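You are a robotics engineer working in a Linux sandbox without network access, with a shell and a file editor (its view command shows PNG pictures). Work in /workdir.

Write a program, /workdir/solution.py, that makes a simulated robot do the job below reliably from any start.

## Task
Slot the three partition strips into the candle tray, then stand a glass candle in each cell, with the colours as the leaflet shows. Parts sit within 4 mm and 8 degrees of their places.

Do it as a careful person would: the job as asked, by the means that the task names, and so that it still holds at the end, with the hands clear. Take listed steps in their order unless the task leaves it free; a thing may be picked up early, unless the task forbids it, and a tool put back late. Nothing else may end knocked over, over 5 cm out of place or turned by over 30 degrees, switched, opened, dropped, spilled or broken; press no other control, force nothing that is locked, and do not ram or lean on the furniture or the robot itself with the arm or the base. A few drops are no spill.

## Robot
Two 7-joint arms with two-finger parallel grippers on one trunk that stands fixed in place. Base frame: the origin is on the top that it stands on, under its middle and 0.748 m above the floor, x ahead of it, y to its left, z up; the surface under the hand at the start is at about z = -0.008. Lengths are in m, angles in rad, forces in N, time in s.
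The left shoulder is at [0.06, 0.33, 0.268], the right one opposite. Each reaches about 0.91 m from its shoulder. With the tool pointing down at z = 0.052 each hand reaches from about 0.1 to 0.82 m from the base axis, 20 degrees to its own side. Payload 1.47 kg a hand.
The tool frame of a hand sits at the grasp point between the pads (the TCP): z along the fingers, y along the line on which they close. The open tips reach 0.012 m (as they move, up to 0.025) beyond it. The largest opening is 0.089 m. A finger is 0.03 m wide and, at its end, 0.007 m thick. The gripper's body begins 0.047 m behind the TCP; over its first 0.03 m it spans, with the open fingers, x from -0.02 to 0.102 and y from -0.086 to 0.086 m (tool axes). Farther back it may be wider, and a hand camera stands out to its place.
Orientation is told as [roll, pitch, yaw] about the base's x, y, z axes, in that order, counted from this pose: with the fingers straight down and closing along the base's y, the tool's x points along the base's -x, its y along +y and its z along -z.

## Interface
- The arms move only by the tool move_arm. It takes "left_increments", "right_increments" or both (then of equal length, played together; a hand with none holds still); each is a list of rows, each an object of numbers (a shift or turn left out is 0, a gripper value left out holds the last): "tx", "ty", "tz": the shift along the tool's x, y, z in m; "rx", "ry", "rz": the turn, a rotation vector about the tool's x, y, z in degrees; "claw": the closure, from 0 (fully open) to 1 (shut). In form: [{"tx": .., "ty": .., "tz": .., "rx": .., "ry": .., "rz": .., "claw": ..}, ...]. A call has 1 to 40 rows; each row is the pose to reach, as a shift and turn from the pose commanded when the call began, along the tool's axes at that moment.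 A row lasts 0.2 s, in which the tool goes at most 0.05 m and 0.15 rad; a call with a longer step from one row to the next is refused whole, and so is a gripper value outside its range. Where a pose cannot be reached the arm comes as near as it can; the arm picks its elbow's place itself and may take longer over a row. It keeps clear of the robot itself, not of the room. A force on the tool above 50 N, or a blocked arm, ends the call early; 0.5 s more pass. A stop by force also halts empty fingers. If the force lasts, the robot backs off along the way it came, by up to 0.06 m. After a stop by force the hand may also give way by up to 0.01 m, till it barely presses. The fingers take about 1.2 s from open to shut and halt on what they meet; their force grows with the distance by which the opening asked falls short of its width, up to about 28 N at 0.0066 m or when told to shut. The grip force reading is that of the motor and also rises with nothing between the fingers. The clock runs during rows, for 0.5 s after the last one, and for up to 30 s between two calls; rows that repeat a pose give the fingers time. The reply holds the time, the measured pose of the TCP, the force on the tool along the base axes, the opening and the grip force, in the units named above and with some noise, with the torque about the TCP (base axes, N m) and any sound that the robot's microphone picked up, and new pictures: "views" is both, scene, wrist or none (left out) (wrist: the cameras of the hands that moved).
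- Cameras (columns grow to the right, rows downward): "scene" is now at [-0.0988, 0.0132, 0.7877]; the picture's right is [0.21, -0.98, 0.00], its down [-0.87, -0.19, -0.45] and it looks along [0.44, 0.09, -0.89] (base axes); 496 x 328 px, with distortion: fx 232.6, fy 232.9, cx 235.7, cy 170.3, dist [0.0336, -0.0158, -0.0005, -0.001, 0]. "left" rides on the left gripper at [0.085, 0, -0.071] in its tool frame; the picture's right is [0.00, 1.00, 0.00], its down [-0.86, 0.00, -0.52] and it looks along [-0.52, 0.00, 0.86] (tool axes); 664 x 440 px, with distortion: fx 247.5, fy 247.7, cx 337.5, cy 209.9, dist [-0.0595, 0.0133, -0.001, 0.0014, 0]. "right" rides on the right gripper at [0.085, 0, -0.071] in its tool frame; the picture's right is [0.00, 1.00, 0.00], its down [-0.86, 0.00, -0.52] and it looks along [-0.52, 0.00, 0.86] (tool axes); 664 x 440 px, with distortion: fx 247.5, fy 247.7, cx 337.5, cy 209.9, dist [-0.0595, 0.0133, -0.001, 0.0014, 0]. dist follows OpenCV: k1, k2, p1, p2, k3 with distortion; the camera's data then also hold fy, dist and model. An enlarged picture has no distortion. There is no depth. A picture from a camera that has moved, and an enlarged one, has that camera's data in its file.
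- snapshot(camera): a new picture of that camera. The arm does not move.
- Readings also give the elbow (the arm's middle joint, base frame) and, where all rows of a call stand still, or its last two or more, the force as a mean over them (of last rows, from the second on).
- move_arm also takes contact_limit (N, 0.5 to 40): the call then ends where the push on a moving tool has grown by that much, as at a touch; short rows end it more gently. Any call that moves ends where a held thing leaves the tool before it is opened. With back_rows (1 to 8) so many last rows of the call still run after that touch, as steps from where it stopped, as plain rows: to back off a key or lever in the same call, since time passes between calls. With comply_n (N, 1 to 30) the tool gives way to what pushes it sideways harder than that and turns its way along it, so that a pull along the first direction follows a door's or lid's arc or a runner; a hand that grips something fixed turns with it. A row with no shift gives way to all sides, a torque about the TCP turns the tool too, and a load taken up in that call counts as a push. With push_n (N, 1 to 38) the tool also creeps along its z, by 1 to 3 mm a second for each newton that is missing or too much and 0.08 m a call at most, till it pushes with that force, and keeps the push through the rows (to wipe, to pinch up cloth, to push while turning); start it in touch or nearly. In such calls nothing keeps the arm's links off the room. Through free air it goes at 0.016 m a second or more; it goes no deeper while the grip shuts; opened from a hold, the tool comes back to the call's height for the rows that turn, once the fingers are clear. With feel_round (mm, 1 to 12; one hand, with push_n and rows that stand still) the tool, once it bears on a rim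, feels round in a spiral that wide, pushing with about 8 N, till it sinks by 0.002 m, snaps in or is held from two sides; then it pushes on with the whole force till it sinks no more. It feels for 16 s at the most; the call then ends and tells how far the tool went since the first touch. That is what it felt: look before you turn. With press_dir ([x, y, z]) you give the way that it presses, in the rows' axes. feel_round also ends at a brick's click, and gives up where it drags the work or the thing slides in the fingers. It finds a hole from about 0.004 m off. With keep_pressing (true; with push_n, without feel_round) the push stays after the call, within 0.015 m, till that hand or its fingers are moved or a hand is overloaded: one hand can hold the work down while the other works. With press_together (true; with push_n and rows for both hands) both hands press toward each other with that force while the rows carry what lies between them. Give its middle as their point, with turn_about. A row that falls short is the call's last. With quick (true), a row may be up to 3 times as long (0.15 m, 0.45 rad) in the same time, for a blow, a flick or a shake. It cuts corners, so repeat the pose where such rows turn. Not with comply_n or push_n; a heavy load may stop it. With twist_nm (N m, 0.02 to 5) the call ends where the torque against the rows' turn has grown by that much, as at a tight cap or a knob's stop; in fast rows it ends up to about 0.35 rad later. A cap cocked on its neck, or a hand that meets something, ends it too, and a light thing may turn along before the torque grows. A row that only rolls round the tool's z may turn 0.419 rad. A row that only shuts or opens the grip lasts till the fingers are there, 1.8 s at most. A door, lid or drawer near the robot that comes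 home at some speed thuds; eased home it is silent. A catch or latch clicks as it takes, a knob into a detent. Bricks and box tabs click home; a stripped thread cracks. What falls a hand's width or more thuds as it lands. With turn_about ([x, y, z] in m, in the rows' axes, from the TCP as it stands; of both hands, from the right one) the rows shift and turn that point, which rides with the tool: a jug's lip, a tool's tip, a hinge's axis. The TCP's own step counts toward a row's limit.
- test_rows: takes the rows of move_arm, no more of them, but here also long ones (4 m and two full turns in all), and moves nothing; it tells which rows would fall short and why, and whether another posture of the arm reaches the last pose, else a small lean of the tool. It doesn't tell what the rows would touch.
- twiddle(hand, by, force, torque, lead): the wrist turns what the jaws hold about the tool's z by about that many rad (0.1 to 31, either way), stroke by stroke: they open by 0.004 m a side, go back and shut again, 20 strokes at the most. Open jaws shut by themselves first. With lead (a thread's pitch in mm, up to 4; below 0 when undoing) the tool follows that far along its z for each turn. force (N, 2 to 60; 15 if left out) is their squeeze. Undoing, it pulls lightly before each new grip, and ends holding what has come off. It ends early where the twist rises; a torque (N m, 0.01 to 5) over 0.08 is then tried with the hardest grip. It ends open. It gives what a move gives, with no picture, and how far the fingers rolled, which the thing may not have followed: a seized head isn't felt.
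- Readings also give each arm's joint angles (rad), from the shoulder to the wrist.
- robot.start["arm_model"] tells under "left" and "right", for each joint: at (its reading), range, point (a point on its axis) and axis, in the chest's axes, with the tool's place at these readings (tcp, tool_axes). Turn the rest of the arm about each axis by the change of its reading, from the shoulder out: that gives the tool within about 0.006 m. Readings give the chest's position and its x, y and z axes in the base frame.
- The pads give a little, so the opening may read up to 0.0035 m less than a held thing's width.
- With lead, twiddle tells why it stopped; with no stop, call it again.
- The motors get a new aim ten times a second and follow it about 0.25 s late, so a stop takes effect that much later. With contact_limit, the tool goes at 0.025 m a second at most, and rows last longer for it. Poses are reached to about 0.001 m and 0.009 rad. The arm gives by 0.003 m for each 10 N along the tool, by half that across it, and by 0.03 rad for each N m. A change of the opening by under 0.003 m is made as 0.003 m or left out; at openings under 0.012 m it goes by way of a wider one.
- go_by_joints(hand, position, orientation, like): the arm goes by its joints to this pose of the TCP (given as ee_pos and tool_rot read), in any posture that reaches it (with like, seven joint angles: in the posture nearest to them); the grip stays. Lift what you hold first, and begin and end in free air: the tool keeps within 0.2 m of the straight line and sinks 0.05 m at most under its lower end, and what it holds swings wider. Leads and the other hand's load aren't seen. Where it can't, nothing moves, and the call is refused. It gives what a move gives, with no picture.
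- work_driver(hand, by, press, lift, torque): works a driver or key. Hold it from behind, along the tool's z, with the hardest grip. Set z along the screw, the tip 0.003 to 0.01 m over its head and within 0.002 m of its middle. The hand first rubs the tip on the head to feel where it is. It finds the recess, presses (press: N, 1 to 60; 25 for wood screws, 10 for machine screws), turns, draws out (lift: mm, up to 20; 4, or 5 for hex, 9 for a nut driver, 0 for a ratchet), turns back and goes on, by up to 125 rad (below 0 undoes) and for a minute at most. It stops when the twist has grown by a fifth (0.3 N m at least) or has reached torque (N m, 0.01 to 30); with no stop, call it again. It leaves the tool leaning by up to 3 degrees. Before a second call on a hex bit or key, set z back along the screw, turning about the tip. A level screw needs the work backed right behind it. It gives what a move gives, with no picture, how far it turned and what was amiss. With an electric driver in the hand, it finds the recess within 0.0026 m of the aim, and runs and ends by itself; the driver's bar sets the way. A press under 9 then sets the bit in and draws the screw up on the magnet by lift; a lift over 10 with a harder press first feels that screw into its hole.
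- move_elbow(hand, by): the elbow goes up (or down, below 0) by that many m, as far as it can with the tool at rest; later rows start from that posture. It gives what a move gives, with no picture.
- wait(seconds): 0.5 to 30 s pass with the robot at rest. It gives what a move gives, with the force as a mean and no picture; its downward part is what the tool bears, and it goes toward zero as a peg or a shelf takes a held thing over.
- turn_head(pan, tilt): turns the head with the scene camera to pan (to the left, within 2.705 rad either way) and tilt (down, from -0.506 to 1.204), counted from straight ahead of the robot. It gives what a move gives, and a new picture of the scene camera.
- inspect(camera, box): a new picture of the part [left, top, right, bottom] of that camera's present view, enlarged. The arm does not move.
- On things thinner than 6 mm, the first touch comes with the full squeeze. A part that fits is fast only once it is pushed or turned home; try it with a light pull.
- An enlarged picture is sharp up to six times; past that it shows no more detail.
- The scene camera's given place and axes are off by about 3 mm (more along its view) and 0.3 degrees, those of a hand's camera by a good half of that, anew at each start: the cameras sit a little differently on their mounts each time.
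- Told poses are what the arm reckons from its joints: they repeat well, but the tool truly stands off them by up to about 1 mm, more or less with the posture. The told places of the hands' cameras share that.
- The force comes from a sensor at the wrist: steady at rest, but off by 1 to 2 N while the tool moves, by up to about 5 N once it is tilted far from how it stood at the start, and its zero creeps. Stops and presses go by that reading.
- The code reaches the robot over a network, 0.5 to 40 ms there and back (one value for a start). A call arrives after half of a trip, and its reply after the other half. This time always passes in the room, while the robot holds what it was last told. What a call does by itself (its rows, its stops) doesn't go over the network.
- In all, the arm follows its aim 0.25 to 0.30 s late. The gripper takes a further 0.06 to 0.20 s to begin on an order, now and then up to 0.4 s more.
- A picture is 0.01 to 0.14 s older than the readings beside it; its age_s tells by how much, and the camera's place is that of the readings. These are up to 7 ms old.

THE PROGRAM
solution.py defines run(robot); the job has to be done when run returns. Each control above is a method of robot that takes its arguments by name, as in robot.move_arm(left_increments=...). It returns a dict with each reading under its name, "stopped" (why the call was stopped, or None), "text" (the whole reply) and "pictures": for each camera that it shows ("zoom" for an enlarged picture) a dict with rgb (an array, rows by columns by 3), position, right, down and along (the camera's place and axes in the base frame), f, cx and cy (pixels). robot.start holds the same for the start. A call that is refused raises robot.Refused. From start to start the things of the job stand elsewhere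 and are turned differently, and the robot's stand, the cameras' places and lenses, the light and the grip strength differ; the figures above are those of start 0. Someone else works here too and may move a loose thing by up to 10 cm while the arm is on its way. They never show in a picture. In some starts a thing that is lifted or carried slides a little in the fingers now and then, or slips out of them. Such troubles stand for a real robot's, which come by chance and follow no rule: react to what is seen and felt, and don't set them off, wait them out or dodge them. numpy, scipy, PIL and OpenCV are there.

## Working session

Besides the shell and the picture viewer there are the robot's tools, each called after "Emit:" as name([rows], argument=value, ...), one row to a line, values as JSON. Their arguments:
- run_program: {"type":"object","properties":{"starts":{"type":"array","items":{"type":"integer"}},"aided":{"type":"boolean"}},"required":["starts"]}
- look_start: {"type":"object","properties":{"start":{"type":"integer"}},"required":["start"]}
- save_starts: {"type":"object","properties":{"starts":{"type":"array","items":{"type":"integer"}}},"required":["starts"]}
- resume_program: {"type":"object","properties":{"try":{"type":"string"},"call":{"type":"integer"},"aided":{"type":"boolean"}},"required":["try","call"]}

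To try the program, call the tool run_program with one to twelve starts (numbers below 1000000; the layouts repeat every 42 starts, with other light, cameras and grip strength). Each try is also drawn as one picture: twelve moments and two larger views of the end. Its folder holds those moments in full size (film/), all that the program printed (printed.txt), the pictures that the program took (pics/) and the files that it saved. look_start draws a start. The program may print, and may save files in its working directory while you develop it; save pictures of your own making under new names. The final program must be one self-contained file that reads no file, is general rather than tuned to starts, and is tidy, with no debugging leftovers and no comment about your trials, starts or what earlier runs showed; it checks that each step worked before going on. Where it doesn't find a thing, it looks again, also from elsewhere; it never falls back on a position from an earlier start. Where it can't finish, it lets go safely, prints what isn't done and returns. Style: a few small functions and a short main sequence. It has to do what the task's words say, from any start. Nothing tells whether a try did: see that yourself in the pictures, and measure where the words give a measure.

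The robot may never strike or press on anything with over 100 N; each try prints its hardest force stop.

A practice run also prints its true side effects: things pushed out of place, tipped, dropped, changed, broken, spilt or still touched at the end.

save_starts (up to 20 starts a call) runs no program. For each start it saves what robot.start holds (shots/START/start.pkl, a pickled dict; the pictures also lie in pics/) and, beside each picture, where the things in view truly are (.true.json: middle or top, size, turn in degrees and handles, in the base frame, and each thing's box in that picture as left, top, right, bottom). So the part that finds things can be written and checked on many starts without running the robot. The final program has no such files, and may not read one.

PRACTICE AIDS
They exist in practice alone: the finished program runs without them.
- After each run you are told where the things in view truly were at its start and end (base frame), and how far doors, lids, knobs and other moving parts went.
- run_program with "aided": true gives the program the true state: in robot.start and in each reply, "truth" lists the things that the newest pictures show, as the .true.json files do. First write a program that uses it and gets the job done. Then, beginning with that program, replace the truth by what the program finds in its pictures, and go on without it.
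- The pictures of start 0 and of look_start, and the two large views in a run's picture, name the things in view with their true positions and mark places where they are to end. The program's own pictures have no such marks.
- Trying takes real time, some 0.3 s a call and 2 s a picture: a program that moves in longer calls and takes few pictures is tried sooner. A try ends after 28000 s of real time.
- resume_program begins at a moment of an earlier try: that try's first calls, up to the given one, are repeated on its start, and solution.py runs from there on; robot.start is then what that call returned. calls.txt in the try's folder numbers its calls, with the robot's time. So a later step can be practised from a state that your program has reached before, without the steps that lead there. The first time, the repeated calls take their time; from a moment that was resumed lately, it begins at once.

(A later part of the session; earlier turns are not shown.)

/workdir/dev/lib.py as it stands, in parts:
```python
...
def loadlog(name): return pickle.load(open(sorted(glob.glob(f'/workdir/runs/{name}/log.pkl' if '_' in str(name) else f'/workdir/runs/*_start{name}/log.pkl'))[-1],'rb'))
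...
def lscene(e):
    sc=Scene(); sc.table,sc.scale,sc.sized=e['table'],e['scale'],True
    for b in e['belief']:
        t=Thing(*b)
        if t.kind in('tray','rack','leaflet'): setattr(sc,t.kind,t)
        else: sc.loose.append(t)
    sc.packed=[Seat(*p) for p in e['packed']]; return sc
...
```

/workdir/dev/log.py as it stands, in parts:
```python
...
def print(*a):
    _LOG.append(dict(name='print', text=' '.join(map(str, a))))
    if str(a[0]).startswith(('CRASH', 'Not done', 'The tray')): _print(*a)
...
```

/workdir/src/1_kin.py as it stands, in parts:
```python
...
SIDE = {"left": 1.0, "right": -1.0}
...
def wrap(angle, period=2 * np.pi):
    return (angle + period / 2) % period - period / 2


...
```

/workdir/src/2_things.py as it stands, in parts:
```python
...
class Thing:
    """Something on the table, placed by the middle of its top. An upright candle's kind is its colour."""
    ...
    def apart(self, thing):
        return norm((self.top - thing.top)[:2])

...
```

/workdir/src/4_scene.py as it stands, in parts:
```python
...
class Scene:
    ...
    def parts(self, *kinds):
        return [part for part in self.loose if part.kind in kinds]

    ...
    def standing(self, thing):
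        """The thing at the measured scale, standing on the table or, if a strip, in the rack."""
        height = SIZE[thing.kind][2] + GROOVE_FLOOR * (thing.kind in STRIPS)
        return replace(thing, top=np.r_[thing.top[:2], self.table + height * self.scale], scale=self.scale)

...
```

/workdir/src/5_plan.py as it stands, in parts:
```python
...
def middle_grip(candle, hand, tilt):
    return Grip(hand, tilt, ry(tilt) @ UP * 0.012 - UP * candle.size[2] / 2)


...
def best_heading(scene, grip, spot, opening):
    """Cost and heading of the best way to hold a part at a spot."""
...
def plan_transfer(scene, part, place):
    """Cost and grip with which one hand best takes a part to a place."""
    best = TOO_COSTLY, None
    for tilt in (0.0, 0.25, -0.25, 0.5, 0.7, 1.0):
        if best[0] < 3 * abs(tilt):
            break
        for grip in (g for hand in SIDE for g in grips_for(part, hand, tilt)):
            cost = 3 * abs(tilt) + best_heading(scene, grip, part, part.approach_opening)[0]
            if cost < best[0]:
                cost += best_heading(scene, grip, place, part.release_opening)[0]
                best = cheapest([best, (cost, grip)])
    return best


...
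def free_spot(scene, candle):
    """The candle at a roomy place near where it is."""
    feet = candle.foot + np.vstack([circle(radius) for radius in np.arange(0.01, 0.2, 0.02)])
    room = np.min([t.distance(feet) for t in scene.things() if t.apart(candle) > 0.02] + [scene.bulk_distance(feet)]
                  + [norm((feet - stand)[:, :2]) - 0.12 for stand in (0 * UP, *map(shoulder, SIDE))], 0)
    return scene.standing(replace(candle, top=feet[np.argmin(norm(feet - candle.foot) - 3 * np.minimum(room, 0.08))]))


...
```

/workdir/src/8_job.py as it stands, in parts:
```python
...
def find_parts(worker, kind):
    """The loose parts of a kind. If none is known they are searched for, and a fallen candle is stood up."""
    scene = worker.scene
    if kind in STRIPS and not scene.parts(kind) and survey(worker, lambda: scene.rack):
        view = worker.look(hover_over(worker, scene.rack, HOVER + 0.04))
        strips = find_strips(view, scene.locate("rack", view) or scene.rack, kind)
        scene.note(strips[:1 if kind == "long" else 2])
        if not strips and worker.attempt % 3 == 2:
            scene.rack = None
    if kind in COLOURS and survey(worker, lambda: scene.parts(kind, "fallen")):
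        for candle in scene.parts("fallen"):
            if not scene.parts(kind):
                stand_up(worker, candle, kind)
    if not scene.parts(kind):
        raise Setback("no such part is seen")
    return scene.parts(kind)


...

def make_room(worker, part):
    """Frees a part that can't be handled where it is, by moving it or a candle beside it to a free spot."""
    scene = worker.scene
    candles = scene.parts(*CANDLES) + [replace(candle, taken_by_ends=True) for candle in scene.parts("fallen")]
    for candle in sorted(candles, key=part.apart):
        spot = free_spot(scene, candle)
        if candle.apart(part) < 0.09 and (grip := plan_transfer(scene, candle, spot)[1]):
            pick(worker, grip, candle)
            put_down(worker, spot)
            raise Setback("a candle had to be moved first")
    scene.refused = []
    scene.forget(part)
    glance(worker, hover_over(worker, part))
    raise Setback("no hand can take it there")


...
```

```bash
cd /workdir && cat src/3_vision.py
```

```text
# -------------------------------------------------------------------- vision

class View:
    """A picture with its camera. The fix is how that sits off its told place: a shift and a turn."""

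    def __init__(self, picture, fix=(0.0,) * 6):
        told = np.array([picture[axis] for axis in ("right", "down", "along")]).T
        self.rgb = picture["rgb"]
        self.place = picture["position"] + told @ fix[:3]
        self.axes = told @ Rotation.from_rotvec(fix[3:]).as_matrix()
        self.lens = np.array([(picture["f"], 0, picture["cx"]),
                              (0, picture.get("fy", picture["f"]), picture["cy"]), (0, 0, 1)])
        self.dist = np.array(picture.get("dist", np.zeros(5)), float)
        self.hidden = np.zeros(self.rgb.shape[:2], np.uint8)

    def project(self, points):
        x, y, z = np.moveaxis((points - self.place) @ self.axes, -1, 0)
        z = np.maximum(z, 0.4 * np.hypot(x, y))
        x, y, (k1, k2, p1, p2, k3) = x / z, y / z, self.dist
        r2 = x * x + y * y
        gain = 1 + r2 * (k1 + r2 * (k2 + r2 * k3)) + 2 * (p1 * y + p2 * x)
        return np.stack([x * gain + p2 * r2, y * gain + p1 * r2], -1) @ self.lens[:2, :2] + self.lens[:2, 2]

    def area(self, polygon):
        return cv2.contourArea(np.float32(self.project(polygon)))

    def at_height(self, pixel, z):
        """The point at a height that a pixel shows, or a far one where it looks above that."""
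        ray = self.axes @ [*cv2.undistortPoints(np.array([[pixel]], float), self.lens, self.dist)[0, 0], 1]
        return self.place + ray * (z - self.place[2]) / min(ray[2], -0.01)

    def without(self, bodies):
        """The same view with what these convex bodies cover left out."""
        view = copy(self)
        view.hidden = self.hidden.copy()
        for body in bodies:
            cv2.fillConvexPoly(view.hidden, cv2.convexHull(self.project(body).round().astype(np.int32)), 1)
        return view

    def shade(self, kind):
        """A grey picture in which such a thing's top is bright; nan where it is hidden."""
        if kind == "fallen":
            return np.max([self.shade(colour) for colour in COLOURS], 0)
        return np.where(self.hidden, np.nan, self.rgb @ np.array(TINT[kind], np.float32))

    def colours(self, points):
        pixels = self.project(points)
        return np.stack([sample(self.rgb[..., band], pixels) for band in range(3)], -1)


def sample(image, pixels):
    """The image at these pixels; nan outside it."""
    return ndimage.map_coordinates(image, np.moveaxis(pixels[..., ::-1], -1, 0), np.float32, order=1, cval=np.nan)


def dots(sides, spacing):
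    """Points along some sides, and each one's direction."""
    shares = [np.linspace(0, 1, int(norm(b - a) / spacing) + 9)[2:-2, None] for a, b in sides]
    return (np.vstack([a + share * (b - a) for (a, b), share in zip(sides, shares)]),
            np.vstack([(b - a) / norm(b - a) + 0 * share for (a, b), share in zip(sides, shares)]))


def silhouette(half, radius, eye):
    """Points and directions round a lying candle, as the eye sees it against the level of its axis."""
    rings = np.vstack([circle(r)[:, ::-1] + [x, 0, -radius]
                       for x, r in ((half, radius), (FOOT_BEVEL - half, radius), (-half, radius - FOOT_BEVEL))])
    shadow = eye + (rings - eye) * (eye[2] + radius) / (eye - rings)[:, 2:]
    rays, normals = circle(1, 60), circle(1, 180)
    reach = (shadow @ normals.T).max(0) / np.maximum(rays @ normals.T, 1e-6)
    return rays * reach.min(1)[:, None] - radius * UP, np.cross(normals[reach.argmin(1)], UP)


def outline(thing, eye):
    """Points and directions of a thing's top edges and of the foot of sides that face the eye, bright on the right."""
    length, width, height = SIZE[thing.kind]
    if thing.kind in COLOURS:
        return np.vstack([circle(width / 2), circle(WAX_RADIUS)]), np.cross(np.vstack([circle(1), -circle(1)]), UP)
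    if thing.kind in STRIPS:
        height -= SIZE["rack"][2] - GROOVE_FLOOR
    eye, outer = (eye - thing.top) @ rz(thing.yaw) / thing.scale, rectangle(length, width)
    if thing.kind == "fallen":
        return silhouette(length / 2, width / 2, eye)
    feet = [(a - UP * height, b - UP * height) for a, b in outer if np.cross(UP, b - a) @ (eye - a) > 0.008 * norm(b - a)]
    telling = {"tray": rectangle(length - 2 * WALL, width - 2 * WALL)[:, ::-1], "rack": []}.get(thing.kind, outer[::2])
    return dots([*outer, *feet, *telling, *telling], 0.008)


def find_edges(view, image, points, ways, reach):
    """The pixel of the best bright-to-dark step near each point (or nan), its direction and if it is in view."""
    at = view.project(points)
    along = view.project(points + 0.001 * ways) - at
    across = along[:, ::-1] * [1, -1] / (norm(along)[:, None] + 1e-12)
    steps = np.arange(-reach - 1.5, reach + 1.6, 0.5)
    profile = np.mean([sample(image, (at + aside * along)[:, None] + steps[:, None] * across[:, None])
                       for aside in (-1, 0, 1)], 0)
    fall = -ndimage.gaussian_filter1d(profile, 2, order=1, mode="nearest", truncate=2)
    best = 3 + np.nan_to_num(fall * np.exp(-0.5 * (steps / reach) ** 2))[:, 3:-3].argmax(1)
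    for _ in range(2):
        best += np.nan_to_num([fall[np.arange(len(at)), best + i] for i in (-1, 0, 1)]).argmax(0) - 1
    before, peak, after = (fall[np.arange(len(at)), best + i] for i in (-1, 0, 1))
    good = (peak > 1.2) & (peak >= before) & (peak > after)
    shift = steps[best] + 0.25 * (after - before) / np.where(good, 2 * peak - before - after, np.nan)
    return at + shift[:, None] * across, across, np.isfinite(profile).all(1)


def align(model, images, slack, reaches):
    """Parameters that lay a model's outlines on the images' edges, and which points match and are in view.

    The model gives a view, points and directions for each image; slack is how far each parameter may be off.
    """
    guess = np.zeros(len(slack) + 1)

    def misses(x):
        pixels = np.vstack([view.project(points) for view, points, _ in model(x[:-1] * slack)])
        return np.nan_to_num(((pixels - edges) * across).sum(1) + 0.25 * x[-1], nan=100)

    for reach in reaches:
        edges, across, in_view = map(np.concatenate, zip(*[
            find_edges(view, image, *lines, reach) for (view, *lines), image in zip(model(guess[:-1] * slack), images)]))
        miss, step = misses(guess), 0 * guess
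        slopes = np.array([misses(guess + nudge) - miss for nudge in np.eye(len(guess)) / 100]) * 100
        for spread in (reach, reach / 2, reach / 4, reach / 5, reach / 5):
            weighted = slopes / (1 + ((miss + step @ slopes) / spread) ** 2)
            step = -np.linalg.solve(weighted @ slopes.T + 0.3 * np.eye(len(guess)), weighted @ miss + 0.3 * guess)
        guess = guess + step
    return guess[:-1] * slack, abs(misses(guess)) < 0.7, in_view


@dataclass
class Sighting:
    """A thing as a view shows it. It agrees with the view if the score is above 0."""
    thing: Thing
    score: float
    pinned: bool

    def __bool__(self):
        return bool(self.pinned and self.score > 0.03)

    def __lt__(self, rival):
        return self.score < rival.score


def fit(thing, view, rise=0.0, growth=0.0):
    """Lays a thing's outline on the edges near it; rise and growth tell how unsure its height and scale are."""
    points, ways = outline(thing, view.place)

    def moved(x):
        return replace(thing, top=thing.top + x[:3], yaw=thing.yaw + x[3], scale=thing.scale + x[4])

    slack = np.array([0.004, 0.004, rise, 0.0 if thing.kind in COLOURS else 0.04, growth])
    x, matched, in_view = align(lambda x: [(view, moved(x).at(points), ways @ rz(moved(x).yaw).T)],
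                                [view.shade(thing.kind)], slack, (5, 4, 3, 2))
    if thing.kind in STRIPS:  # the light decides whether a side's top or its foot shows
        one_side = norm(points[:, None, :2] - points[:, :2]) < 1e-6
        matched, in_view = one_side @ matched, one_side @ in_view
    return Sighting(moved(x), matched.mean() - 0.6 * in_view.mean(),
                    np.linalg.eigvalsh(ways[matched, :2].T @ ways[matched, :2])[0] > 2.5)


def track(thing, view, rise=0.001, growth=0.0):
    """The best fit of a thing that may be some millimetres off its place."""
    best = fit(thing, view, rise, growth)
    for shift in circle(0.005, 6) if best.score < 0.25 else []:
        trial = fit(replace(thing, top=thing.top + shift), view, rise, growth)
        if trial.score > best.score + 0.015:
            best = trial
    return best


def camera_fix(shots):
    """How a hand's camera sits off its told place, from pictures of the open fingers and their tool poses."""
    points, ways = dots(np.vstack([FINGER_EDGES, FINGER_EDGES[:, ::-1] * [1, -1, 1]])[:, ::-1], 0.006)
    return align(lambda fix: [(View(picture, fix), tcp + points @ axes.T, ways @ axes.T) for picture, tcp, axes in shots],
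                 [picture["rgb"].mean(2) for picture, _, _ in shots],
                 np.array([0.0015, 0.0015, 0.003, 0.003, 0.003, 0.003]), (14, 8, 4, 2))[0]


def search(view, kind, z, scales):
    """The likeliest places for the tray or the rack in a view, given the height of its top."""
    cell, half = 0.004, 32
    ground = np.stack(np.broadcast_arrays(np.arange(-0.4, 0.8, cell), np.arange(-0.9, 0.9, cell)[:, None], z), -1)
    flat = np.log(sample(view.shade(kind), view.project(ground)).clip(0) + 20)
    slope = np.nan_to_num(np.dstack([cv2.Sobel(flat, -1, 1, 0), cv2.Sobel(flat, -1, 0, 1)]))
    slope /= norm(slope)[..., None] + 0.6
    found = []
    for scale, yaw in product(scales, np.arange(48) * np.pi / 48):
        points, ways = np.array(outline(Thing(kind, 0 * UP), UP)) @ rz(yaw).T
        columns, rows = (scale * points[:, :2] / cell + half).round().astype(int).T
        pattern = np.zeros((2 * half + 1, 2 * half + 1, 2), np.float32)
        np.add.at(pattern, (rows, columns), np.cross(ways, UP)[:, :2])
        _, score, _, (column, row) = cv2.minMaxLoc(cv2.matchTemplate(slope, pattern, cv2.TM_CCORR))
        found.append((score, Thing(kind, ground[row + half, column + half], yaw, scale)))
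    return [thing for _, thing in sorted(found, key=lambda entry: -entry[0])[:6]]


def pale_discs(view):
    """Column, row and area of the pale ellipses in a view."""
    pale = cv2.resize(cv2.GaussianBlur(view.rgb, (0, 0), 0.6).min(2), None, fx=2, fy=2, interpolation=cv2.INTER_CUBIC)
    discs = []
    for shade in range(40, 250, 10):
        for contour in cv2.findContours((pale > shade).astype(np.uint8), cv2.RETR_LIST, cv2.CHAIN_APPROX_NONE)[0]:
            area = -cv2.contourArea(contour, True)
            if area > 80:
                middle, (short, long), _ = cv2.fitEllipse(contour)
                middle = np.array(middle) / 2 - 0.25
                if (short > 0.3 * long and abs(np.pi * short * long / 4 / area - 1) < 0.025
                        and all(norm(middle - disc[:2]) > short / 4 for disc in discs)):
                    discs.append(np.array([*middle, area / 4]))
    return np.array(discs).reshape(-1, 3)


def hues(rgb, white=np.ones(3)):
    """How much redder than green, and how much greener than blue, some colours are beside a white."""
    logs = np.log(rgb + 8) - np.log(white + 8)
    return logs[..., 0] - logs[..., 1], logs[..., 1] - logs[..., 2]


def colour_of(view, glass, wax):
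    """The colour that points on a glass agree on, if they do."""
    warm, sunny = hues(view.colours(glass), np.median(view.colours(wax), axis=0))
    votes = np.mean([(warm > 0.3) & (warm > 0.4 * sunny), (sunny > 0.55) & (abs(warm) < 0.25 * sunny),
                     (warm < -0.2) & (sunny < -0.15)], 1)
    return COLOURS[votes.argmax()] if votes.max() > max(0.25, 0.7 * votes.sum()) else None


def glass_colour(candle, view):
    ring = circle(WAX_RADIUS + 0.0015)
    flank = ring[ring @ (view.place - candle.top) > 0.001] * 1.06 - 0.005 * UP
    return colour_of(view, candle.top + candle.scale * np.vstack([ring, flank]), candle.top + ring / 2)


def find_candles(view, discs, table, scale):
    """The upright candles whose wax is among these discs."""
    candles = []
    for disc in discs:
        wax = view.at_height(disc[:2], table + (SIZE["red"][2] - WAX_DEPTH / 2) * scale)
        due = view.area(wax + circle(WAX_RADIUS * scale))
        candle = Thing("red", wax + UP * scale * WAX_DEPTH / 2, 0.0, scale)
        if 0.55 * due < disc[2] < 1.7 * due and (colour := glass_colour(candle, view)):
            candles.append(replace(candle, kind=colour))
    return candles


def glassy(rgb):
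    """Which of some colours are a strong red, which a strong yellow and which a strong blue."""
    warm, sunny = hues(rgb)
    return np.array([warm > 0.5, (sunny > 1.0) & (warm < 0.25 * sunny), warm + 2 * sunny < -0.7])


def find_fallen(view, table, scale):
    """The candles that lie on their sides, where the view looks down steeply."""
    fallen, radius = [], scale * SIZE["fallen"][1] / 2
    for glass in np.uint8(glassy(cv2.GaussianBlur(np.float32(view.rgb), (0, 0), 0.6)) > view.hidden):
        _, _, measures, middles = cv2.connectedComponentsWithStats(glass)
        for area, pixel in zip(measures[1:, cv2.CC_STAT_AREA], middles[1:]):
            middle = view.at_height(pixel, table + radius)
            if view.place[2] > 0.75 * norm(view.place - middle) and 0.9 < area / view.area(middle + circle(radius)) < 3:
                best = max(fit(Thing("fallen", middle + radius * UP, yaw, scale), view) for yaw in np.arange(12) * np.pi / 12)
                best = max(track(replace(best.thing, yaw=best.thing.yaw + turn), view) for turn in (0, np.pi))
                fallen.append(confirm(best.thing, view))
    return list(filter(None, fallen))


def is_glass(candle, view):
    """Whether a lying candle's upper side is coloured from end to end."""
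    back = [(x, y, -0.001) for x, y in product(np.linspace(-0.026, 0.026, 9), (-0.009, -0.003, 0.003, 0.009))]
    return glassy(view.colours(candle.at(back))).any(0).mean() > 0.7


def headed_to_wax(candle, view):
    """A lying candle with its yaw toward its wax, from a view that shows one of its ends."""
    length, width, _ = SIZE["fallen"]
    near = np.sign(((view.place - candle.top) @ rz(candle.yaw))[0])
    end = candle.at(circle(width / 4)[:, ::-1] + [near * length / 2, 0, -width / 2])
    is_foot = glassy(view.colours(end)).any(0).mean() > 0.6
    return replace(candle, yaw=candle.yaw + np.pi * (is_foot == (near > 0)))


def find_strips(view, rack, kind):
    """The strips of a kind that stand in the rack's grooves, the clearest first."""
    shifts = np.linspace(-0.7, 0.7, 13) if kind == "short" else (-0.2, 0, 0.2)
    grooves = [max(fit(Seat(kind, "rack", x, groove).place(rack), view) for x in shifts) for groove in (-1, 0, 1)]
    return [seen.thing for seen in sorted(grooves, reverse=True) if seen and seen.score > 0.15 and is_card(seen.thing, view)]


def is_card(strip, view):
    """Whether a strip's top shows as a pale ridge."""
    line = np.outer(np.linspace(-0.48, 0.48, 25), [SIZE[strip.kind][0], 0, 0])
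    top, *sides = (view.colours(strip.at(line + [0, y, 0])) for y in (0, -0.004, 0.004))
    warm, sunny = hues(top)
    return np.mean((abs(warm) < 0.25) & (abs(sunny) < 0.35) & (top.min(1) > 1.5 * np.min(sides, (0, 2)))) > 0.6


def confirm(part, view):
    """The part as a close view shows it, or None if it isn't there."""
    seen = track(part, view)
    if part.kind in STRIPS:
        looks_right = is_card(seen.thing, view)
    elif part.kind in COLOURS:
        looks_right = glass_colour(seen.thing, view) == part.kind
    else:
        looks_right = seen.score > 0.15 and is_glass(seen.thing, view)
    return seen.thing if seen and looks_right else None


def find_leaflet(view, discs, table):
    """The leaflet, placed by the six discs of its view from above, or None."""
    for first in discs:
        near = discs[np.argsort(norm(discs[:, :2] - first[:2]))[1:6], :2]
        for right, below in permutations(near - first[:2], 2):
            cell = right[0] * below[1] - right[1] * below[0]
            gaps = norm((first[:2] + (CELLS - CELLS[0]) @ [right, -below])[:, None] - discs[:, :2])
            if not (1.3 < cell / first[2] < 4.5 and gaps.min(1).max() < 0.3 * np.sqrt(cell)):
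                continue
            pixels = discs[gaps.argmin(1), :2]
            flat = np.array([view.at_height(pixel, table + 0.06) for pixel in pixels])
            yaw = np.arctan2(*(CELLS[:, 0] @ flat)[1::-1])

            def placed(x):
                return Thing("leaflet", np.array([x[0], x[1], table + x[3] * SIZE["leaflet"][2]]), x[2], x[3])

            best = optimize.least_squares(lambda x: (view.project(panel_points(placed(x), CELLS)) - pixels).ravel(),
                                          [*(flat.mean(0) - rz(yaw) @ PANEL_MIDDLE)[:2], yaw, 1.0], max_nfev=20)
            if best.fun.std() < 0.04 * np.sqrt(cell) and 0.8 < best.x[3] < 1.25:
                return placed(best.x)
    return None


def read_colours(view, leaflet):
    """The colour of the ring round each of the leaflet's six discs."""
    ring = circle((WAX_RADIUS + 0.0014) / PITCH)[:, :2]
    return [colour_of(view, panel_points(leaflet, cell + ring), panel_points(leaflet, cell + ring / 2)) for cell in CELLS]


def hand_bodies(tcp, axes, opening):
    """Convex bodies round the fingers, their knuckles and the gripper's body."""
    tip, inner = 0.025 - 0.0125 * (opening / OPEN) ** 3, opening / 2 - 0.001
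    finger = [(x, inner + y, tip - z) for x in (-0.016, 0.016) for y, z in ((0, 0), (0.011, 0), (0.015, 0.04), (0, 0.04))]
    knuckle = [(x, y, z) for x in (-0.02, 0.02)
               for y, z in ((inner, tip - 0.034), (inner + 0.022, tip - 0.034), (0.07 + inner / 2, -0.06), (0, -0.07))]
    body = [(0.02, y, z) for y in (0, 0.06) for z in (-0.054, -0.09)]
    return [tcp + np.array(shape) * [1, side, 1] @ axes.T for shape in (finger, knuckle, body) for side in (1, -1)]
```

```bash
cd /workdir && cat dev/lib.py dev/log.py dev/x2.py dev/rep.py dev/sh.py dev/tr.py dev/sub.py dev/res.py dev/mkres.py; ls runs | tail -25
```

```text
import sys,time; sys.path.insert(0,'/workdir/dev')
from common import *
for f in sorted(glob.glob('/workdir/src/*.py')): exec(compile(open(f).read(),f,'exec'))
np.set_printoptions(precision=2,suppress=True,linewidth=200)
RUNS={0:'008_start0',**{s:f'009_start{s}' for s in (1,3,7,8,12,15,16,18)},**{s:f'010_start{s}' for s in (5,14,20,23,29)}}
def tool(r): h=r['hand']; return np.array(r['now'][h+'_ee_pos']),Rotation.from_euler('xyz',r['now'][h+'_tool_rot']).as_matrix()@DOWN
def loadrec(s):
    rec=pickle.load(open(f'/workdir/runs/{RUNS[s]}/rec.pkl','rb'))
    fix={h:camera_fix([(r['pic'],*tool(r)) for r in rec if r['hand']==h and r['tag'] in('start','survey','cal')][:2]) for h in SIDE}; fix['scene']=np.zeros(6)
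    return rec,fix
NAMES={'candle tray':'tray','long partition strip':'long','short partition strip':'short','glass candle':'red','leaflet':'leaflet'}
def tthings(T,sc):
    return [Thing(NAMES[t['name']],np.array([*t['centre'][:2],t['centre'][2]+t['size'][2]/2]),np.radians(t['yaw']),sc if t['name']!='leaflet' else t['size'][0]/.42) for t in T if t['name'] in NAMES]
def tscale(rec): t=[t for r in rec for t in r['truth'] if t['name']=='candle tray'][0]; return (t['size'][0]+t['size'][1])/(.1807+.1254),t['centre'][2]-t['size'][2]/2
def draw(v,things,k=1,label=''):
    im=v.rgb[:,:,::-1].copy(); im[v.hidden>0]=im[v.hidden>0]//2+np.array([60,0,60],np.uint8); im=cv2.resize(im,None,fx=k,fy=k,interpolation=cv2.INTER_CUBIC)
    for t in things:
        P=panel_points(t,CELLS) if t.kind=='leaflet' else t.at(outline(t,v.place)[0])
        c={'red':(0,0,255),'yellow':(0,255,255),'blue':(255,0,0)}.get(t.kind,(255,0,255))
        for p in v.project(P): cv2.circle(im,(int((p[0]+.5)*k),int((p[1]+.5)*k)),1 if k>1 else 0,c,-1)
    cv2.putText(im,label,(5,15),0,0.5,(0,0,255),1); return im
def mkview(r,fix):
    v=View(r['pic'],fix[r['hand']])
    return v if r['hand']=='scene' else v.without(hand_bodies(*tool(r),r['now'][r['hand']+'_gripper_width']))
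def loadlog(name): return pickle.load(open(sorted(glob.glob(f'/workdir/runs/{name}/log.pkl' if '_' in str(name) else f'/workdir/runs/*_start{name}/log.pkl'))[-1],'rb'))
def lpose(now,h): return np.array(now[h+'_ee_pos']),Rotation.from_euler('xyz',now[h+'_tool_rot']).as_matrix()@DOWN
def lviews(L):
    """yield (entry, view, now) for each snapshot"""
    now=L[0]['reply']
    for e in L:
        r=e.get('reply')
        if r and 'left_ee_pos' in r: now=r
        if e['name']=='snapshot' and (c:=e['args']['camera']) in e['fix']:
            v=View(r['pictures'][c],e['fix'][c])
            if c in SIDE:
                load=[Grip(*e['grip']).held(Thing(*e['part']),*lpose(now,c)).corners()] if e['grip'] and e['grip'][0]==c else []
                v=v.without(hand_bodies(*lpose(now,c),now[c+'_gripper_width'])+load)
            yield e,v,now
def lscene(e):
    sc=Scene(); sc.table,sc.scale,sc.sized=e['table'],e['scale'],True
    for b in e['belief']:
        t=Thing(*b)
        if t.kind in('tray','rack','leaflet'): setattr(sc,t.kind,t)
        else: sc.loose.append(t)
    sc.packed=[Seat(*p) for p in e['packed']]; return sc
def ltrue(L):
    T=[t for e in L if 'reply' in e for t in e['reply'].get('truth',[])]
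    tr=[t for t in T if t['name']=='candle tray'][0]; ls=[t for t in T if t['name'].startswith('long')][0]
    return (tr['size'][0]+tr['size'][1]+ls['size'][0])/(.1807+.1254+.171),np.mean([tr['foot_top_z'][0],tr['centre'][2]-tr['size'][0]*.0383/.1807/2,tr['foot_top_z'][1]-tr['size'][0]*.0383/.1807])


# ---- development wrapper: records all calls
import pickle, time, traceback, sys
_run, _LOG, _W = run, [], []
_init = Worker.__init__
def _new_init(self, robot):
    _init(self, robot); _W.append(self)
Worker.__init__ = _new_init
_print = print
def print(*a):
    _LOG.append(dict(name='print', text=' '.join(map(str, a))))
    if str(a[0]).startswith(('CRASH', 'Not done', 'The tray')): _print(*a)
class _Spy:
    def __init__(self, robot): self._r = robot; self.start = robot.start; self.Refused = robot.Refused; self.n = 0
    def __getattr__(self, name):
        def call(**k):
            st = [f.name for f in traceback.extract_stack()[:-1]]; st = [s for s in st[len(st) - st[::-1].index('run'):] if s not in ('persist', '<genexpr>', 'pack')]
            sc = _W[0].scene; th = lambda t: t and (t.kind, t.top.copy(), float(t.yaw), float(t.scale)); self.n += 1
            e = dict(name=name, n=self.n, stack=st, args={a: (b if 'incr' not in a else b[-1:]) for a, b in k.items()}, cpu=time.process_time(), fix=dict(_W[0].fix), table=sc.table, scale=sc.scale,
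                     belief=[th(t) for t in [sc.tray, sc.rack, sc.leaflet, *sc.loose] if t], packed=[(s.kind, s.holder, s.x, s.y, s.turn) for s in sc.packed], grip=_W[0].grip and (_W[0].grip.hand, _W[0].grip.tilt, _W[0].grip.offset), part=th(_W[0].part))
            _LOG.append(e)
            try: r = getattr(self._r, name)(**k)
            except self.Refused as x: e['refused'] = str(x); raise
            e['reply'] = r; return r
        return call
def run(robot):
    _LOG.append(dict(name='start', n=0, stack=[], args={}, reply=robot.start, cpu=time.process_time())); t0 = time.time()
    try: _run(_Spy(robot))
    except Exception as x: print('CRASH', repr(x), [(f.name, f.lineno) for f in traceback.extract_tb(x.__traceback__)][-4:])
    finally:
        pickle.dump(_LOG, open('log.pkl', 'wb')); _print('colours', _W[0].scene.colours and ''.join(c[0] for c in _W[0].scene.colours), 'table %.4f scale %.4f real %.0f cpu %.0f' % (_W[0].scene.table, _W[0].scene.scale, time.time() - t0, time.process_time()))

# ---- dev: let candles fall over once to practise the recovery
_pick, _dropped = pick, set()
def pick(worker, grip, part):
    _pick(worker, grip, part)
    k = len(worker.scene.packed)
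    if k in (3, 4, 5) and k not in _dropped and part.kind in COLOURS:
        _dropped.add(k); rng = np.random.default_rng(int(abs(part.top[0]) * 1e6)); h = grip.hand; tcp, axes = worker.aim[h]
        worker.line(h, tcp - 0.05 * UP, Rotation.from_rotvec(rz(rng.uniform(0, 6.3))[0] * 0.35).as_matrix() @ axes)
        worker.jaws(h, 0.07); worker.jaws(h, 0.0); print('DEV dropped', part.kind, part.top.round(3))
        check_hold(worker)
exec(open('dev/lib.py').read())
verbose='-v' in sys.argv
for s in [a for a in sys.argv[1:] if a[0]!='-']:
    L=loadlog(s); aided='truth' in L[0]['reply']; last=[e for e in L if 'table' in e][-1]
    if aided: sc,table=ltrue(L)
    else: sc,table=last['scale'],last['table']
    print('==',s,'calls',last['n'],'dscale %.2f%% dtable %.1f'%((last['scale']/sc-1)*100,(last['table']-table)*1000)); now=L[0]['reply']; prev=None; n=0; pr=[]
    for e in L:
        r=e.get('reply'); n=e.get('n',n)
        if e['name']=='print':
            if e['text'].startswith('proud'): pr.append(round(float(e['text'].split()[1])*1000,1))
            elif e['text'].startswith('caught'): pr.append('c%d'%n)
            elif 'not in the fingers' not in e['text'] and 'is packed' not in e['text']: print('  ',n,'>>',e['text'][:200].replace('Trying again: ',''))
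            continue
        if r and 'left_ee_pos' in r: now=r
        st='/'.join(e['stack'][:3])
        if 'refused' in e and (verbose or e['stack'].count('hop')!=1): print('  ',n,st,'REFUSED',e['refused'][:21])
        if e['name']=='test_rows' and 'fall short' in r['text']: print('  ',n,st,'SHORT',r['text'][-60:])
        if r and r.get('stopped') and e['name'] in('move_arm','go_by_joints') and not('as was asked' in r['stopped'] and e['stack'][-2] in('lower','press_home')): print('  ',n,len(e['packed']),st,'STOP',('SLIP' if 'left the tool' in r['stopped'] else r['stopped'][:100]),*[now[h+'_ee_pos'] for h in SIDE if h in str(e['args'])])
        if verbose and r and n: h='left' if 'left' in str(e['args']) else 'right'; print('  ',n,now['clock'],len(e['packed']),e['name'],'/'.join(e['stack']),h[0],now[h+'_ee_pos'],now[h+'_contact_force'],now[h+'_gripper_width'])
        if aided and e['name']=='snapshot' and e['grip'] and e['grip'][0]==e['args']['camera']:
            g=Grip(*e['grip']); H=g.held(Thing(*e['part']),*lpose(now,g.hand)); c=H.top-UP*H.size[2]/2
            t=min(r['truth'],key=lambda t:norm(t['centre']-c)); d=(t['centre']-c)@rz(H.yaw)*1000
            if (norm(d[:2])>1.7 or abs(d[2])>2.2 or t['tilt']) and (prev is None or norm(d-prev)>1.3): print('  ',n,'held',H.kind,'tilt',g.tilt,d.round(1),t['tilt'])
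            prev=d
    if aided:
        T=[e['reply']['truth'] for e in L if 'reply' in e and e['name']=='snapshot'][-1]
    print('   proud',*pr)
exec(open('dev/lib.py').read())
# usage: run:call ... ; shows the last snapshot at or before the call with belief
ims=[]
for a in sys.argv[1:]:
    s,n=a.split(':'); L=loadlog(s); e,v,now=[x for x in lviews(L) if x[0]['n']<=int(n)][-1]; S=lscene(e); c=e['args']['camera']
    print(a,e['n'],'/'.join(e['stack']),c,c in SIDE and (np.array(now[c+'_ee_pos']).round(3).tolist(),np.degrees(now[c+'_tool_rot']).round().tolist()),[(t.kind,t.top[:2].round(3).tolist(),round(np.degrees(t.yaw)),round(float(track(t,v).score),2)) for t in S.loose if t.kind not in COLOURS])
    ims.append(draw(v,[t for t in S.loose+[S.tray] if t],1,a))
grid(ims,2 if len(ims)<5 else 3,'view/a.png')
exec(open('dev/lib.py').read())
# usage: run a b : per call tool pose and the true strip/candle nearest the tool, tray shift
L=loadlog(sys.argv[1]); a,b=map(int,sys.argv[2:4]); now=L[0]['reply']; T0=None
for e in L:
    r=e.get('reply')
    if r and 'left_ee_pos' in r: now=r
    if not a<=e.get('n',-1)<=b: continue
    h='left' if 'left' in str(e['args']) else 'right'; p,R=lpose(now,h); out=''
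    T=[t for t in (r or {}).get('truth',[]) if 'strip' in t['name'] or 'glass' in t['name']]
    if T and e['name']=='snapshot':
        t=min(T,key=lambda t:norm(t['centre']-p)); out='%s %s tilt %s'%(t['name'][:5],((t['centre']-p)@R*1000).round(1),t['tilt'])
        out+=''.join(' tray %s %s'%(t['centre'][:2],t['yaw']) for t in r['truth'] if t['name']=='candle tray')
    print(e['n'],now['clock'],'/'.join(e['stack'][-3:]),h[0],(p*1000).round(1),np.degrees(now[h+'_tool_rot']).round(),np.array(now[h+'_contact_force']).round(1),now[h+'_gripper_width'],out,'REF' if 'refused' in e else (r.get('stopped') or '')[25:60])
def sub(f,a,b):
    f='/workdir/src/'+f if not '/' in f else f
    s=open(f).read(); assert s.count(a)==1,(f,s.count(a),a); open(f,'w').write(s.replace(a,b))

import re
def repl(f,name,new):
    f='/workdir/src/'+f; s=open(f).read(); m=re.search(r'^def %s\(.*?(?=^\n\n|\Z)'%name,s,re.S|re.M); open(f,'w').write(s[:m.start()]+new.lstrip('\n')+s[m.end():])

import pickle,base64
def restore(robot):
    e=pickle.loads(base64.b64decode(b'gASVrAYAAAAAAAB9lCiMBG5hbWWUjAhtb3ZlX2FybZSMAW6USzyMBXN0YWNrlF2UKIwFcGxhY2WUjAVsb3dlcpSMBGxpbmWUZYwEYXJnc5R9lCiMEHJpZ2h0X2luY3JlbWVudHOUXZR9lCiMAnR4lEcAAAAAAAAAAIwCdHmURwAAAAAAAAAAjAJ0epRHP6YEGJN0vGqMAnJ4lEcAAAAAAAAAAIwCcnmURwAAAAAAAAAAjAJyepRHAAAAAAAAAAB1YYwNY29udGFjdF9saW1pdJRLBnWMA2NwdZRHQCFsld2AAPWMA2ZpeJR9lCiMBXNjZW5llIwWbnVtcHkuX2NvcmUubXVsdGlhcnJheZSMDF9yZWNvbnN0cnVjdJSTlIwFbnVtcHmUjAduZGFycmF5lJOUSwCFlEMBYpSHlFKUKEsBSwaFlGgcjAVkdHlwZZSTlIwCZjiUiYiHlFKUKEsDjAE8lE5OTkr/////Sv////9LAHSUYolDMAAAAAAAAAAAAAAAAAAAAAAAAAAAAAAAAAAAAAAAAAAAAAAAAAAAAAAAAAAAAAAAAJR0lGKMBGxlZnSUaBtoHksAhZRoIIeUUpQoSwFLBoWUaCiJQzApuO15l3YovwQ5Z9gn9GI/nmF9dvhkTL9fZaTsjeM8P5125tR69EO/HXT9PHjpQ7+UdJRijAVyaWdodJRoG2geSwCFlGggh5RSlChLAUsGhZRoKIlDMDKPVM4UK0+/0RACuGLtOj+Kd2TGsJ5tP4XadSREXEA/DFJc/3JvWr/fZFi4u9trv5R0lGJ1jAV0YWJsZZRoGYwGc2NhbGFylJOUaCWMAmY4lImIh5RSlChLA2gpTk5OSv////9K/////0sAdJRiQwiA/LniNKFhv5SGlFKUjAVzY2FsZZRoPWhAQwjpaqkHycbtP5SGlFKUjAZiZWxpZWaUXZQoKIwEdHJheZRoG2geSwCFlGggh5RSlChLAUsDhZRoKIlDGKgjtOJu9tA/EtwqmM1Dkz+yqPraKiWhP5R0lGJHP/f/w32ZeTtHP+3GyQepaul0lCiMBHJhY2uUaBtoHksAhZRoIIeUUpQoSwFLA4WUaCiJQxiyvKY5YLHPPw0Qg64EtMs/BWFIh27akD+UdJRiRz/5zGrvARtFRz/txskHqWrpdJQojAdsZWFmbGV0lGgbaB5LAIWUaCCHlFKUKEsBSwOFlGgoiUMYckEm1arA4j825s54WZWnvzW2QYEGBtI/lHSUYke/9hPdPc4wMEc/8SIeJi1mlXSUKIwEYmx1ZZRoG2geSwCFlGggh5RSlChLAUsDhZRoKIlDGHDQ18XdpMI/rdX4IUn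zzL8iYbK1GnCvP5R0lGJHAAAAAAAAAABHP+3GyQepaul0lChoY2gbaB5LAIWUaCCHlFKUKEsBSwOFlGgoiUMYnVsS7JJi2D+Pdl2AKEjIvyJhsrUacK8/lHSUYkcAAAAAAAAAAEc/7cbJB6lq6XSUKIwDcmVklGgbaB5LAIWUaCCHlFKUKEsBSwOFlGgoiUMYgN9Xg86dez+wbkESbSC6vyJhsrUacK8/lHSUYkcAAAAAAAAAAEc/7cbJB6lq6XSUKIwFc2hvcnSUaBtoHksAhZRoIIeUUpQoSwFLA4WUaCiJQxi/wxvjUKPPPzL1BevysMs/Qqatj3nEpz+UdJRiRz/5w1UHPSyVRz/txskHqWrpdJQojAZ5ZWxsb3eUaBtoHksAhZRoIIeUUpQoSwFLA4WUaCiJQxgu+MxIIZ7ZPyRWPVntlrq/ImGytRpwrz+UdJRiRwAAAAAAAAAARz/txskHqWrpdJQoaHJoG2geSwCFlGggh5RSlChLAUsDhZRoKIlDGDLZa7F4NtE/pFc+filuwr8iYbK1GnCvP5R0lGJHAAAAAAAAAABHP+3GyQepaul0lChogmgbaB5LAIWUaCCHlFKUKEsBSwOFlGgoiUMYHiKG9ZV4vT+6NpegR823PyJhsrUacK8/lHSUYkcAAAAAAAAAAEc/7cbJB6lq6XSUZYwGcGFja2VklF2UKIwEbG9uZ5RoS0sASwBHAAAAAAAAAAB0lGGMBGdyaXCUaDRHAAAAAAAAAABoG2geSwCFlGggh5RSlChLAUsDhZRoKIlDGAAAAAAAAAAAAAAAAAAAAAA830+Nl26CP5R0lGKHlIwEcGFydJQoaHpoG2geSwCFlGggh5RSlChLAUsDhZRoKIlDGAmo/b3W2co/0NV1FZlyyz9Cpq2PecSnP5R0lGJHP/nMCtUVP3tHP+3GyQepaul0lHUu')); w=Worker(robot); sc=w.scene; w.fix=e['fix']
    sc.table,sc.scale,sc.sized=e['table'],e['scale'],True; sc.colours=['yellow','red','blue','yellow','blue','red']
    for b in e['belief']:
        t=Thing(*b)
        if t.kind in('tray','rack','leaflet'): setattr(sc,t.kind,t)
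        else: sc.loose.append(t)
    sc.packed=[Seat(*p) for p in e['packed']]
    if e['grip']: w.grip,w.part=Grip(*e['grip']),Thing(*e['part'])
    return w
exec(open('dev/lib.py').read())
import base64
L=loadlog(sys.argv[1]); e=[e for e in L if e.get('n')==int(sys.argv[2])+1][0]; e={k:v for k,v in e.items() if k!='reply'}
open('dev/res.py','w').write('''
import pickle,base64
def restore(robot):
    e=pickle.loads(base64.b64decode(%r)); w=Worker(robot); sc=w.scene; w.fix=e['fix']
    sc.table,sc.scale,sc.sized=e['table'],e['scale'],True; sc.colours=['yellow','red','blue','yellow','blue','red']
    for b in e['belief']:
        t=Thing(*b)
        if t.kind in('tray','rack','leaflet'): setattr(sc,t.kind,t)
        else: sc.loose.append(t)
    sc.packed=[Seat(*p) for p in e['packed']]
    if e['grip']: w.grip,w.part=Grip(*e['grip']),Thing(*e['part'])
    return w
'''%base64.b64encode(pickle.dumps(e)))
016_start9
017_start10
017_start12
017_start13
017_start14
017_start15
017_start17
017_start18
017_start19
017_start20
017_start9
018_start15
018_start21
018_start22
018_start23
018_start24
018_start25
019_start0
019_start1
020_start21
020_start23
020_start26
020_start27
020_start28
020_start29
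```

```bash
cd /workdir && python dev/rep.py 020_start29 | cut -c1-170 | tail -30; cat > dev/t23.py <<'EOF'
exec(open('dev/lib.py').read())
# why is righting infeasible?
for name in sys.argv[1:]:
    L=loadlog(name); seen=[]
    for e in L:
        if e.get('stack') and 'stand_up' in e['stack'] and e['name']=='snapshot' and 'make_room' in e['stack'] and 'approach' in e['stack']:
            S=lscene(e)
            for c in S.parts('fallen'):
                if any(c.apart(o)<0.01 for o in seen): continue
                seen.append(c)
                spot=free_spot(S,S.standing(Thing('red',c.top)))
                print(name,e['n'],c.top.round(3),round(np.degrees(c.yaw)),'spot',spot.top.round(3))
                for flip in (0,np.pi):
                    cc=replace(c,yaw=c.yaw+flip)
                    out=[]
                    for hand, way in product(SIDE, (1, -1)):
                      o=[]
                      for lean in (0.3, 0.55, 0.8, 1.0, 1.25):
                        before = replace(middle_grip(cc, hand, way * lean), only_turns=(90 + 90 * way,))
                        after = middle_grip(spot, hand, way * (lean - np.pi / 2))
                        o.append('%.0f/%.0f'%(min(99,best_heading(S, before, cc, cc.approach_opening)[0]),min(99,best_heading(S, after, spot, spot.release_opening)[0])))
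                      out.append(hand[0]+'%+d '%way+' '.join(o))
                    print('   ',round(np.degrees(wrap(cc.yaw))),' | '.join(out))
            if len(seen)>=3: break
EOF
python dev/t23.py 020_start21 020_start26 020_start28
```

```text
== 020_start29 calls 384 dscale -0.25% dtable 0.7
   135 >> DEV dropped yellow [ 0.117 -0.131  0.069]
   171 >> DEV dropped red [0.388 0.006 0.069]
   216 >> DEV dropped blue [ 0.428 -0.095  0.069]
   254 >> yellow candle at (0, -0.5) no hand can take it there
   295 >> yellow candle at (0, -0.5) no hand can take it there
   302 >> yellow candle at (0, -0.5) no hand can take it there
   307 >> yellow candle at (0, -0.5) the fallen candle isn't seen where it was
   314 >> yellow candle at (0, -0.5) no hand can take it there
   320 >> yellow candle at (0, -0.5) no hand can take it there
   332 >> yellow candle at (0, -0.5) no hand can take it there
   344 >> yellow candle at (0, -0.5) no hand can take it there
   350 >> yellow candle at (0, -0.5) no hand can take it there
   362 >> yellow candle at (0, -0.5) no hand can take it there
   374 >> yellow candle at (0, -0.5) no hand can take it there
   380 >> yellow candle at (0, -0.5) no hand can take it there
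   384 >> Not done: yellow candle at (0, -0.5), blue candle at (-1, -0.5), red candle at (1, -0.5)
   proud -0.6 -0.9 -0.7
020_start21 338 [ 0.22 -0.13  0.04] 79 spot [ 0.19 -0.17  0.06]
    79 l+1 0/99 39/63 60/50 94/44 99/3 | l-1 39/50 55/50 85/36 99/2 99/0 | r+1 0/99 39/99 60/57 94/54 99/3 | r-1 39/99 55/60 84/37 99/3 99/1
    -101 l+1 0/99 0/63 1/50 41/44 99/3 | l-1 0/50 0/50 2/36 64/2 99/0 | r+1 1/99 4/99 99/57 99/54 38/3 | r-1 1/99 99/60 99/37 99/3 99/1
020_start21 338 [ 0.46 -0.06  0.04] 325 spot [ 0.45 -0.06  0.06]
    -35 l+1 0/99 1/43 99/0 99/0 99/0 | l-1 48/0 97/0 99/0 99/0 99/0 | r+1 0/99 1/43 64/0 99/0 99/0 | r-1 48/0 97/0 99/0 99/0 99/0
    145 l+1 0/99 0/43 0/0 0/0 45/0 | l-1 0/0 2/0 49/0 54/0 99/0 | r+1 0/99 0/43 0/0 0/0 45/0 | r-1 0/0 2/0 49/0 54/0 99/0
020_start21 381 [ 0.37 -0.09  0.04] 202 spot [ 0.39 -0.16  0.06]
    -158 l+1 0/99 37/44 59/1 83/1 76/0 | l-1 1/2 37/2 59/1 83/0 99/0 | r+1 0/99 37/43 59/0 83/0 76/0 | r-1 1/0 37/0 59/0 83/0 99/0
    22 l+1 0/99 0/44 2/1 71/1 99/0 | l-1 0/2 40/2 55/1 71/0 99/0 | r+1 0/99 0/43 2/0 71/0 99/0 | r-1 0/0 40/0 55/0 71/0 99/0
020_start21 381 [ 0.44 -0.07  0.04] 146 spot [ 0.46 -0.04  0.06]
    146 l+1 99/99 99/99 99/99 99/99 99/99 | l-1 99/99 99/99 99/99 99/99 99/99 | r+1 99/99 99/99 99/99 99/99 99/99 | r-1 99/99 99/99 99/99 99/99 99/99
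    -34 l+1 99/99 99/99 99/99 99/99 99/99 | l-1 99/99 99/99 99/99 99/99 99/99 | r+1 99/99 99/99 99/99 99/99 99/99 | r-1 99/99 99/99 99/99 99/99 99/99
020_start26 435 [ 0.16 -0.49  0.05] 124 spot [ 0.17 -0.5   0.07]
    124 l+1 99/99 99/45 99/35 99/52 99/99 | l-1 99/72 99/4 99/1 99/5 99/99 | r+1 99/99 99/44 99/0 99/0 99/0 | r-1 99/0 99/0 99/0 99/0 99/0
    -56 l+1 99/99 99/45 99/35 99/52 99/99 | l-1 99/72 99/4 99/1 99/5 99/99 | r+1 1/99 1/44 1/0 1/0 1/0 | r-1 0/0 0/0 1/0 55/0 99/0
020_start26 435 [ 0.21 -0.25  0.05] 337 spot [ 0.21 -0.2   0.07]
    -23 l+1 99/99 99/45 99/2 99/0 99/0 | l-1 99/42 99/2 99/2 99/0 99/0 | r+1 99/99 99/44 99/2 99/0 99/0 | r-1 99/3 99/2 99/2 99/1 99/0
    157 l+1 99/99 99/45 99/2 99/0 99/0 | l-1 99/42 99/2 99/2 99/0 99/0 | r+1 99/99 99/44 99/2 99/0 99/0 | r-1 99/3 99/2 99/2 99/1 99/0
020_start26 486 [ 0.17 -0.5   0.05] 124 spot [ 0.16 -0.5   0.07]
    124 l+1 99/99 99/45 99/62 99/54 99/99 | l-1 99/73 99/4 99/1 99/38 99/99 | r+1 99/99 99/44 99/0 99/0 99/0 | r-1 99/0 99/0 99/0 99/0 99/0
    -56 l+1 99/99 99/45 99/62 99/54 99/99 | l-1 99/73 99/4 99/1 99/38 99/99 | r+1 1/99 1/44 1/0 1/0 1/0 | r-1 0/0 0/0 1/0 55/0 99/0
020_start28 365 [ 0.36 -0.25  0.04] 302 spot [ 0.37 -0.25  0.06]
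    -58 l+1 99/99 99/45 99/0 99/0 99/0 | l-1 99/2 99/0 99/0 99/0 99/0 | r+1 0/99 0/45 0/0 0/0 0/0 | r-1 0/0 0/0 1/0 56/0 99/0
    122 l+1 0/99 0/45 0/0 0/0 52/0 | l-1 0/2 0/0 1/0 56/0 99/0 | r+1 0/99 0/45 0/0 0/0 1/0 | r-1 0/0 0/0 1/0 56/0 99/0
020_start28 365 [ 0.08 -0.23  0.04] 259 spot [ 0.12 -0.15  0.06]
    -101 l+1 92/99 99/45 99/0 99/0 99/0 | l-1 92/1 99/0 99/0 99/0 99/0 | r+1 99/99 99/45 99/0 99/0 84/0 | r-1 99/1 99/0 99/0 99/0 99/0
    79 l+1 54/99 38/45 1/0 7/0 70/0 | l-1 0/1 0/0 1/0 57/0 99/0 | r+1 99/99 6/45 1/0 1/0 62/0 | r-1 99/1 0/0 1/0 56/0 99/0
020_start28 443 [ 0.12 -0.16  0.04] 257 spot [ 0.12 -0.15  0.06]
    -103 l+1 38/99 75/45 99/0 99/0 99/0 | l-1 44/1 75/0 94/0 99/0 99/0 | r+1 99/99 99/45 99/0 99/0 99/0 | r-1 99/1 99/0 99/0 99/0 99/0
    77 l+1 0/99 0/45 1/0 49/0 99/0 | l-1 39/1 89/0 99/0 99/0 99/0 | r+1 1/99 1/45 2/0 50/0 99/0 | r-1 39/1 89/0 99/0 99/0 99/0
```

```bash
cd /workdir && python dev/sh.py 020_start29:250 020_start29:254 020_start29:307 020_start29:380 | cut -c1-260; python - <<'EOF'
exec(open('dev/lib.py').read())
L=loadlog('020_start29')
e=[e for e in L if e.get('name')=='snapshot' and e['n']<=254][-1]
for t in e['reply']['truth']: print(t['name'],np.round(t['centre'],3).tolist(),t['yaw'],t['tilt'])
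print([(b[0],b[1].round(3).tolist(),round(np.degrees(b[2]))) for b in e['belief']])
EOF
```

```text
020_start29:250 245 find_parts/stand_up/look right ([0.115, -0.137, 0.159], [0.0, -0.0, -89.0]) [('fallen', [0.116, -0.206], 271, 0.35), ('fallen', [0.38, 0.081], 101, 0.0), ('fallen', [0.477, -0.151], 298, 0.0)]
020_start29:254 254 find_parts/stand_up/make_room/glance/look left ([0.117, -0.205, 0.159], [-0.0, 0.0, -89.0]) [('fallen', [0.38, 0.081], 101, 0.0), ('fallen', [0.477, -0.151], 298, 0.0)]
020_start29:307 307 find_parts/stand_up/look right ([0.446, -0.09, 0.158], [0.0, 0.0, -63.0]) [('fallen', [0.477, -0.151], 297, 0.12), ('fallen', [0.116, -0.207], 271, 0.0)]
020_start29:380 380 find_parts/stand_up/make_room/glance/look right ([0.137, -0.215, 0.208], [0.0, 0.0, -89.0]) []
candle tray [0.263, -0.06, 0.019] -92.0 0
long partition strip [0.263, -0.06, 0.027] -92.0 0
short partition strip [0.265, -0.033, 0.027] 178.0 0
short partition strip [0.262, -0.088, 0.027] 178.0 0
glass candle [0.233, -0.115, 0.038] 91.0 0
glass candle [0.116, -0.206, 0.024] 1.0 90
glass candle [0.237, -0.003, 0.038] -96.0 0
glass candle [0.477, -0.151, 0.024] 28.0 90
glass candle [0.235, -0.059, 0.038] -28.0 0
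glass candle [0.381, 0.081, 0.024] 10.0 90
partition strip carton [0.743, -0.49, 0.072] -82.0 0
[('tray', [0.263, -0.06, 0.039], 88), ('rack', [0.253, 0.213, 0.021], 94), ('leaflet', [0.606, -0.041, 0.262], -91), ('fallen', [0.38, 0.081, 0.049], 101), ('fallen', [0.477, -0.151, 0.049], 298)]
```

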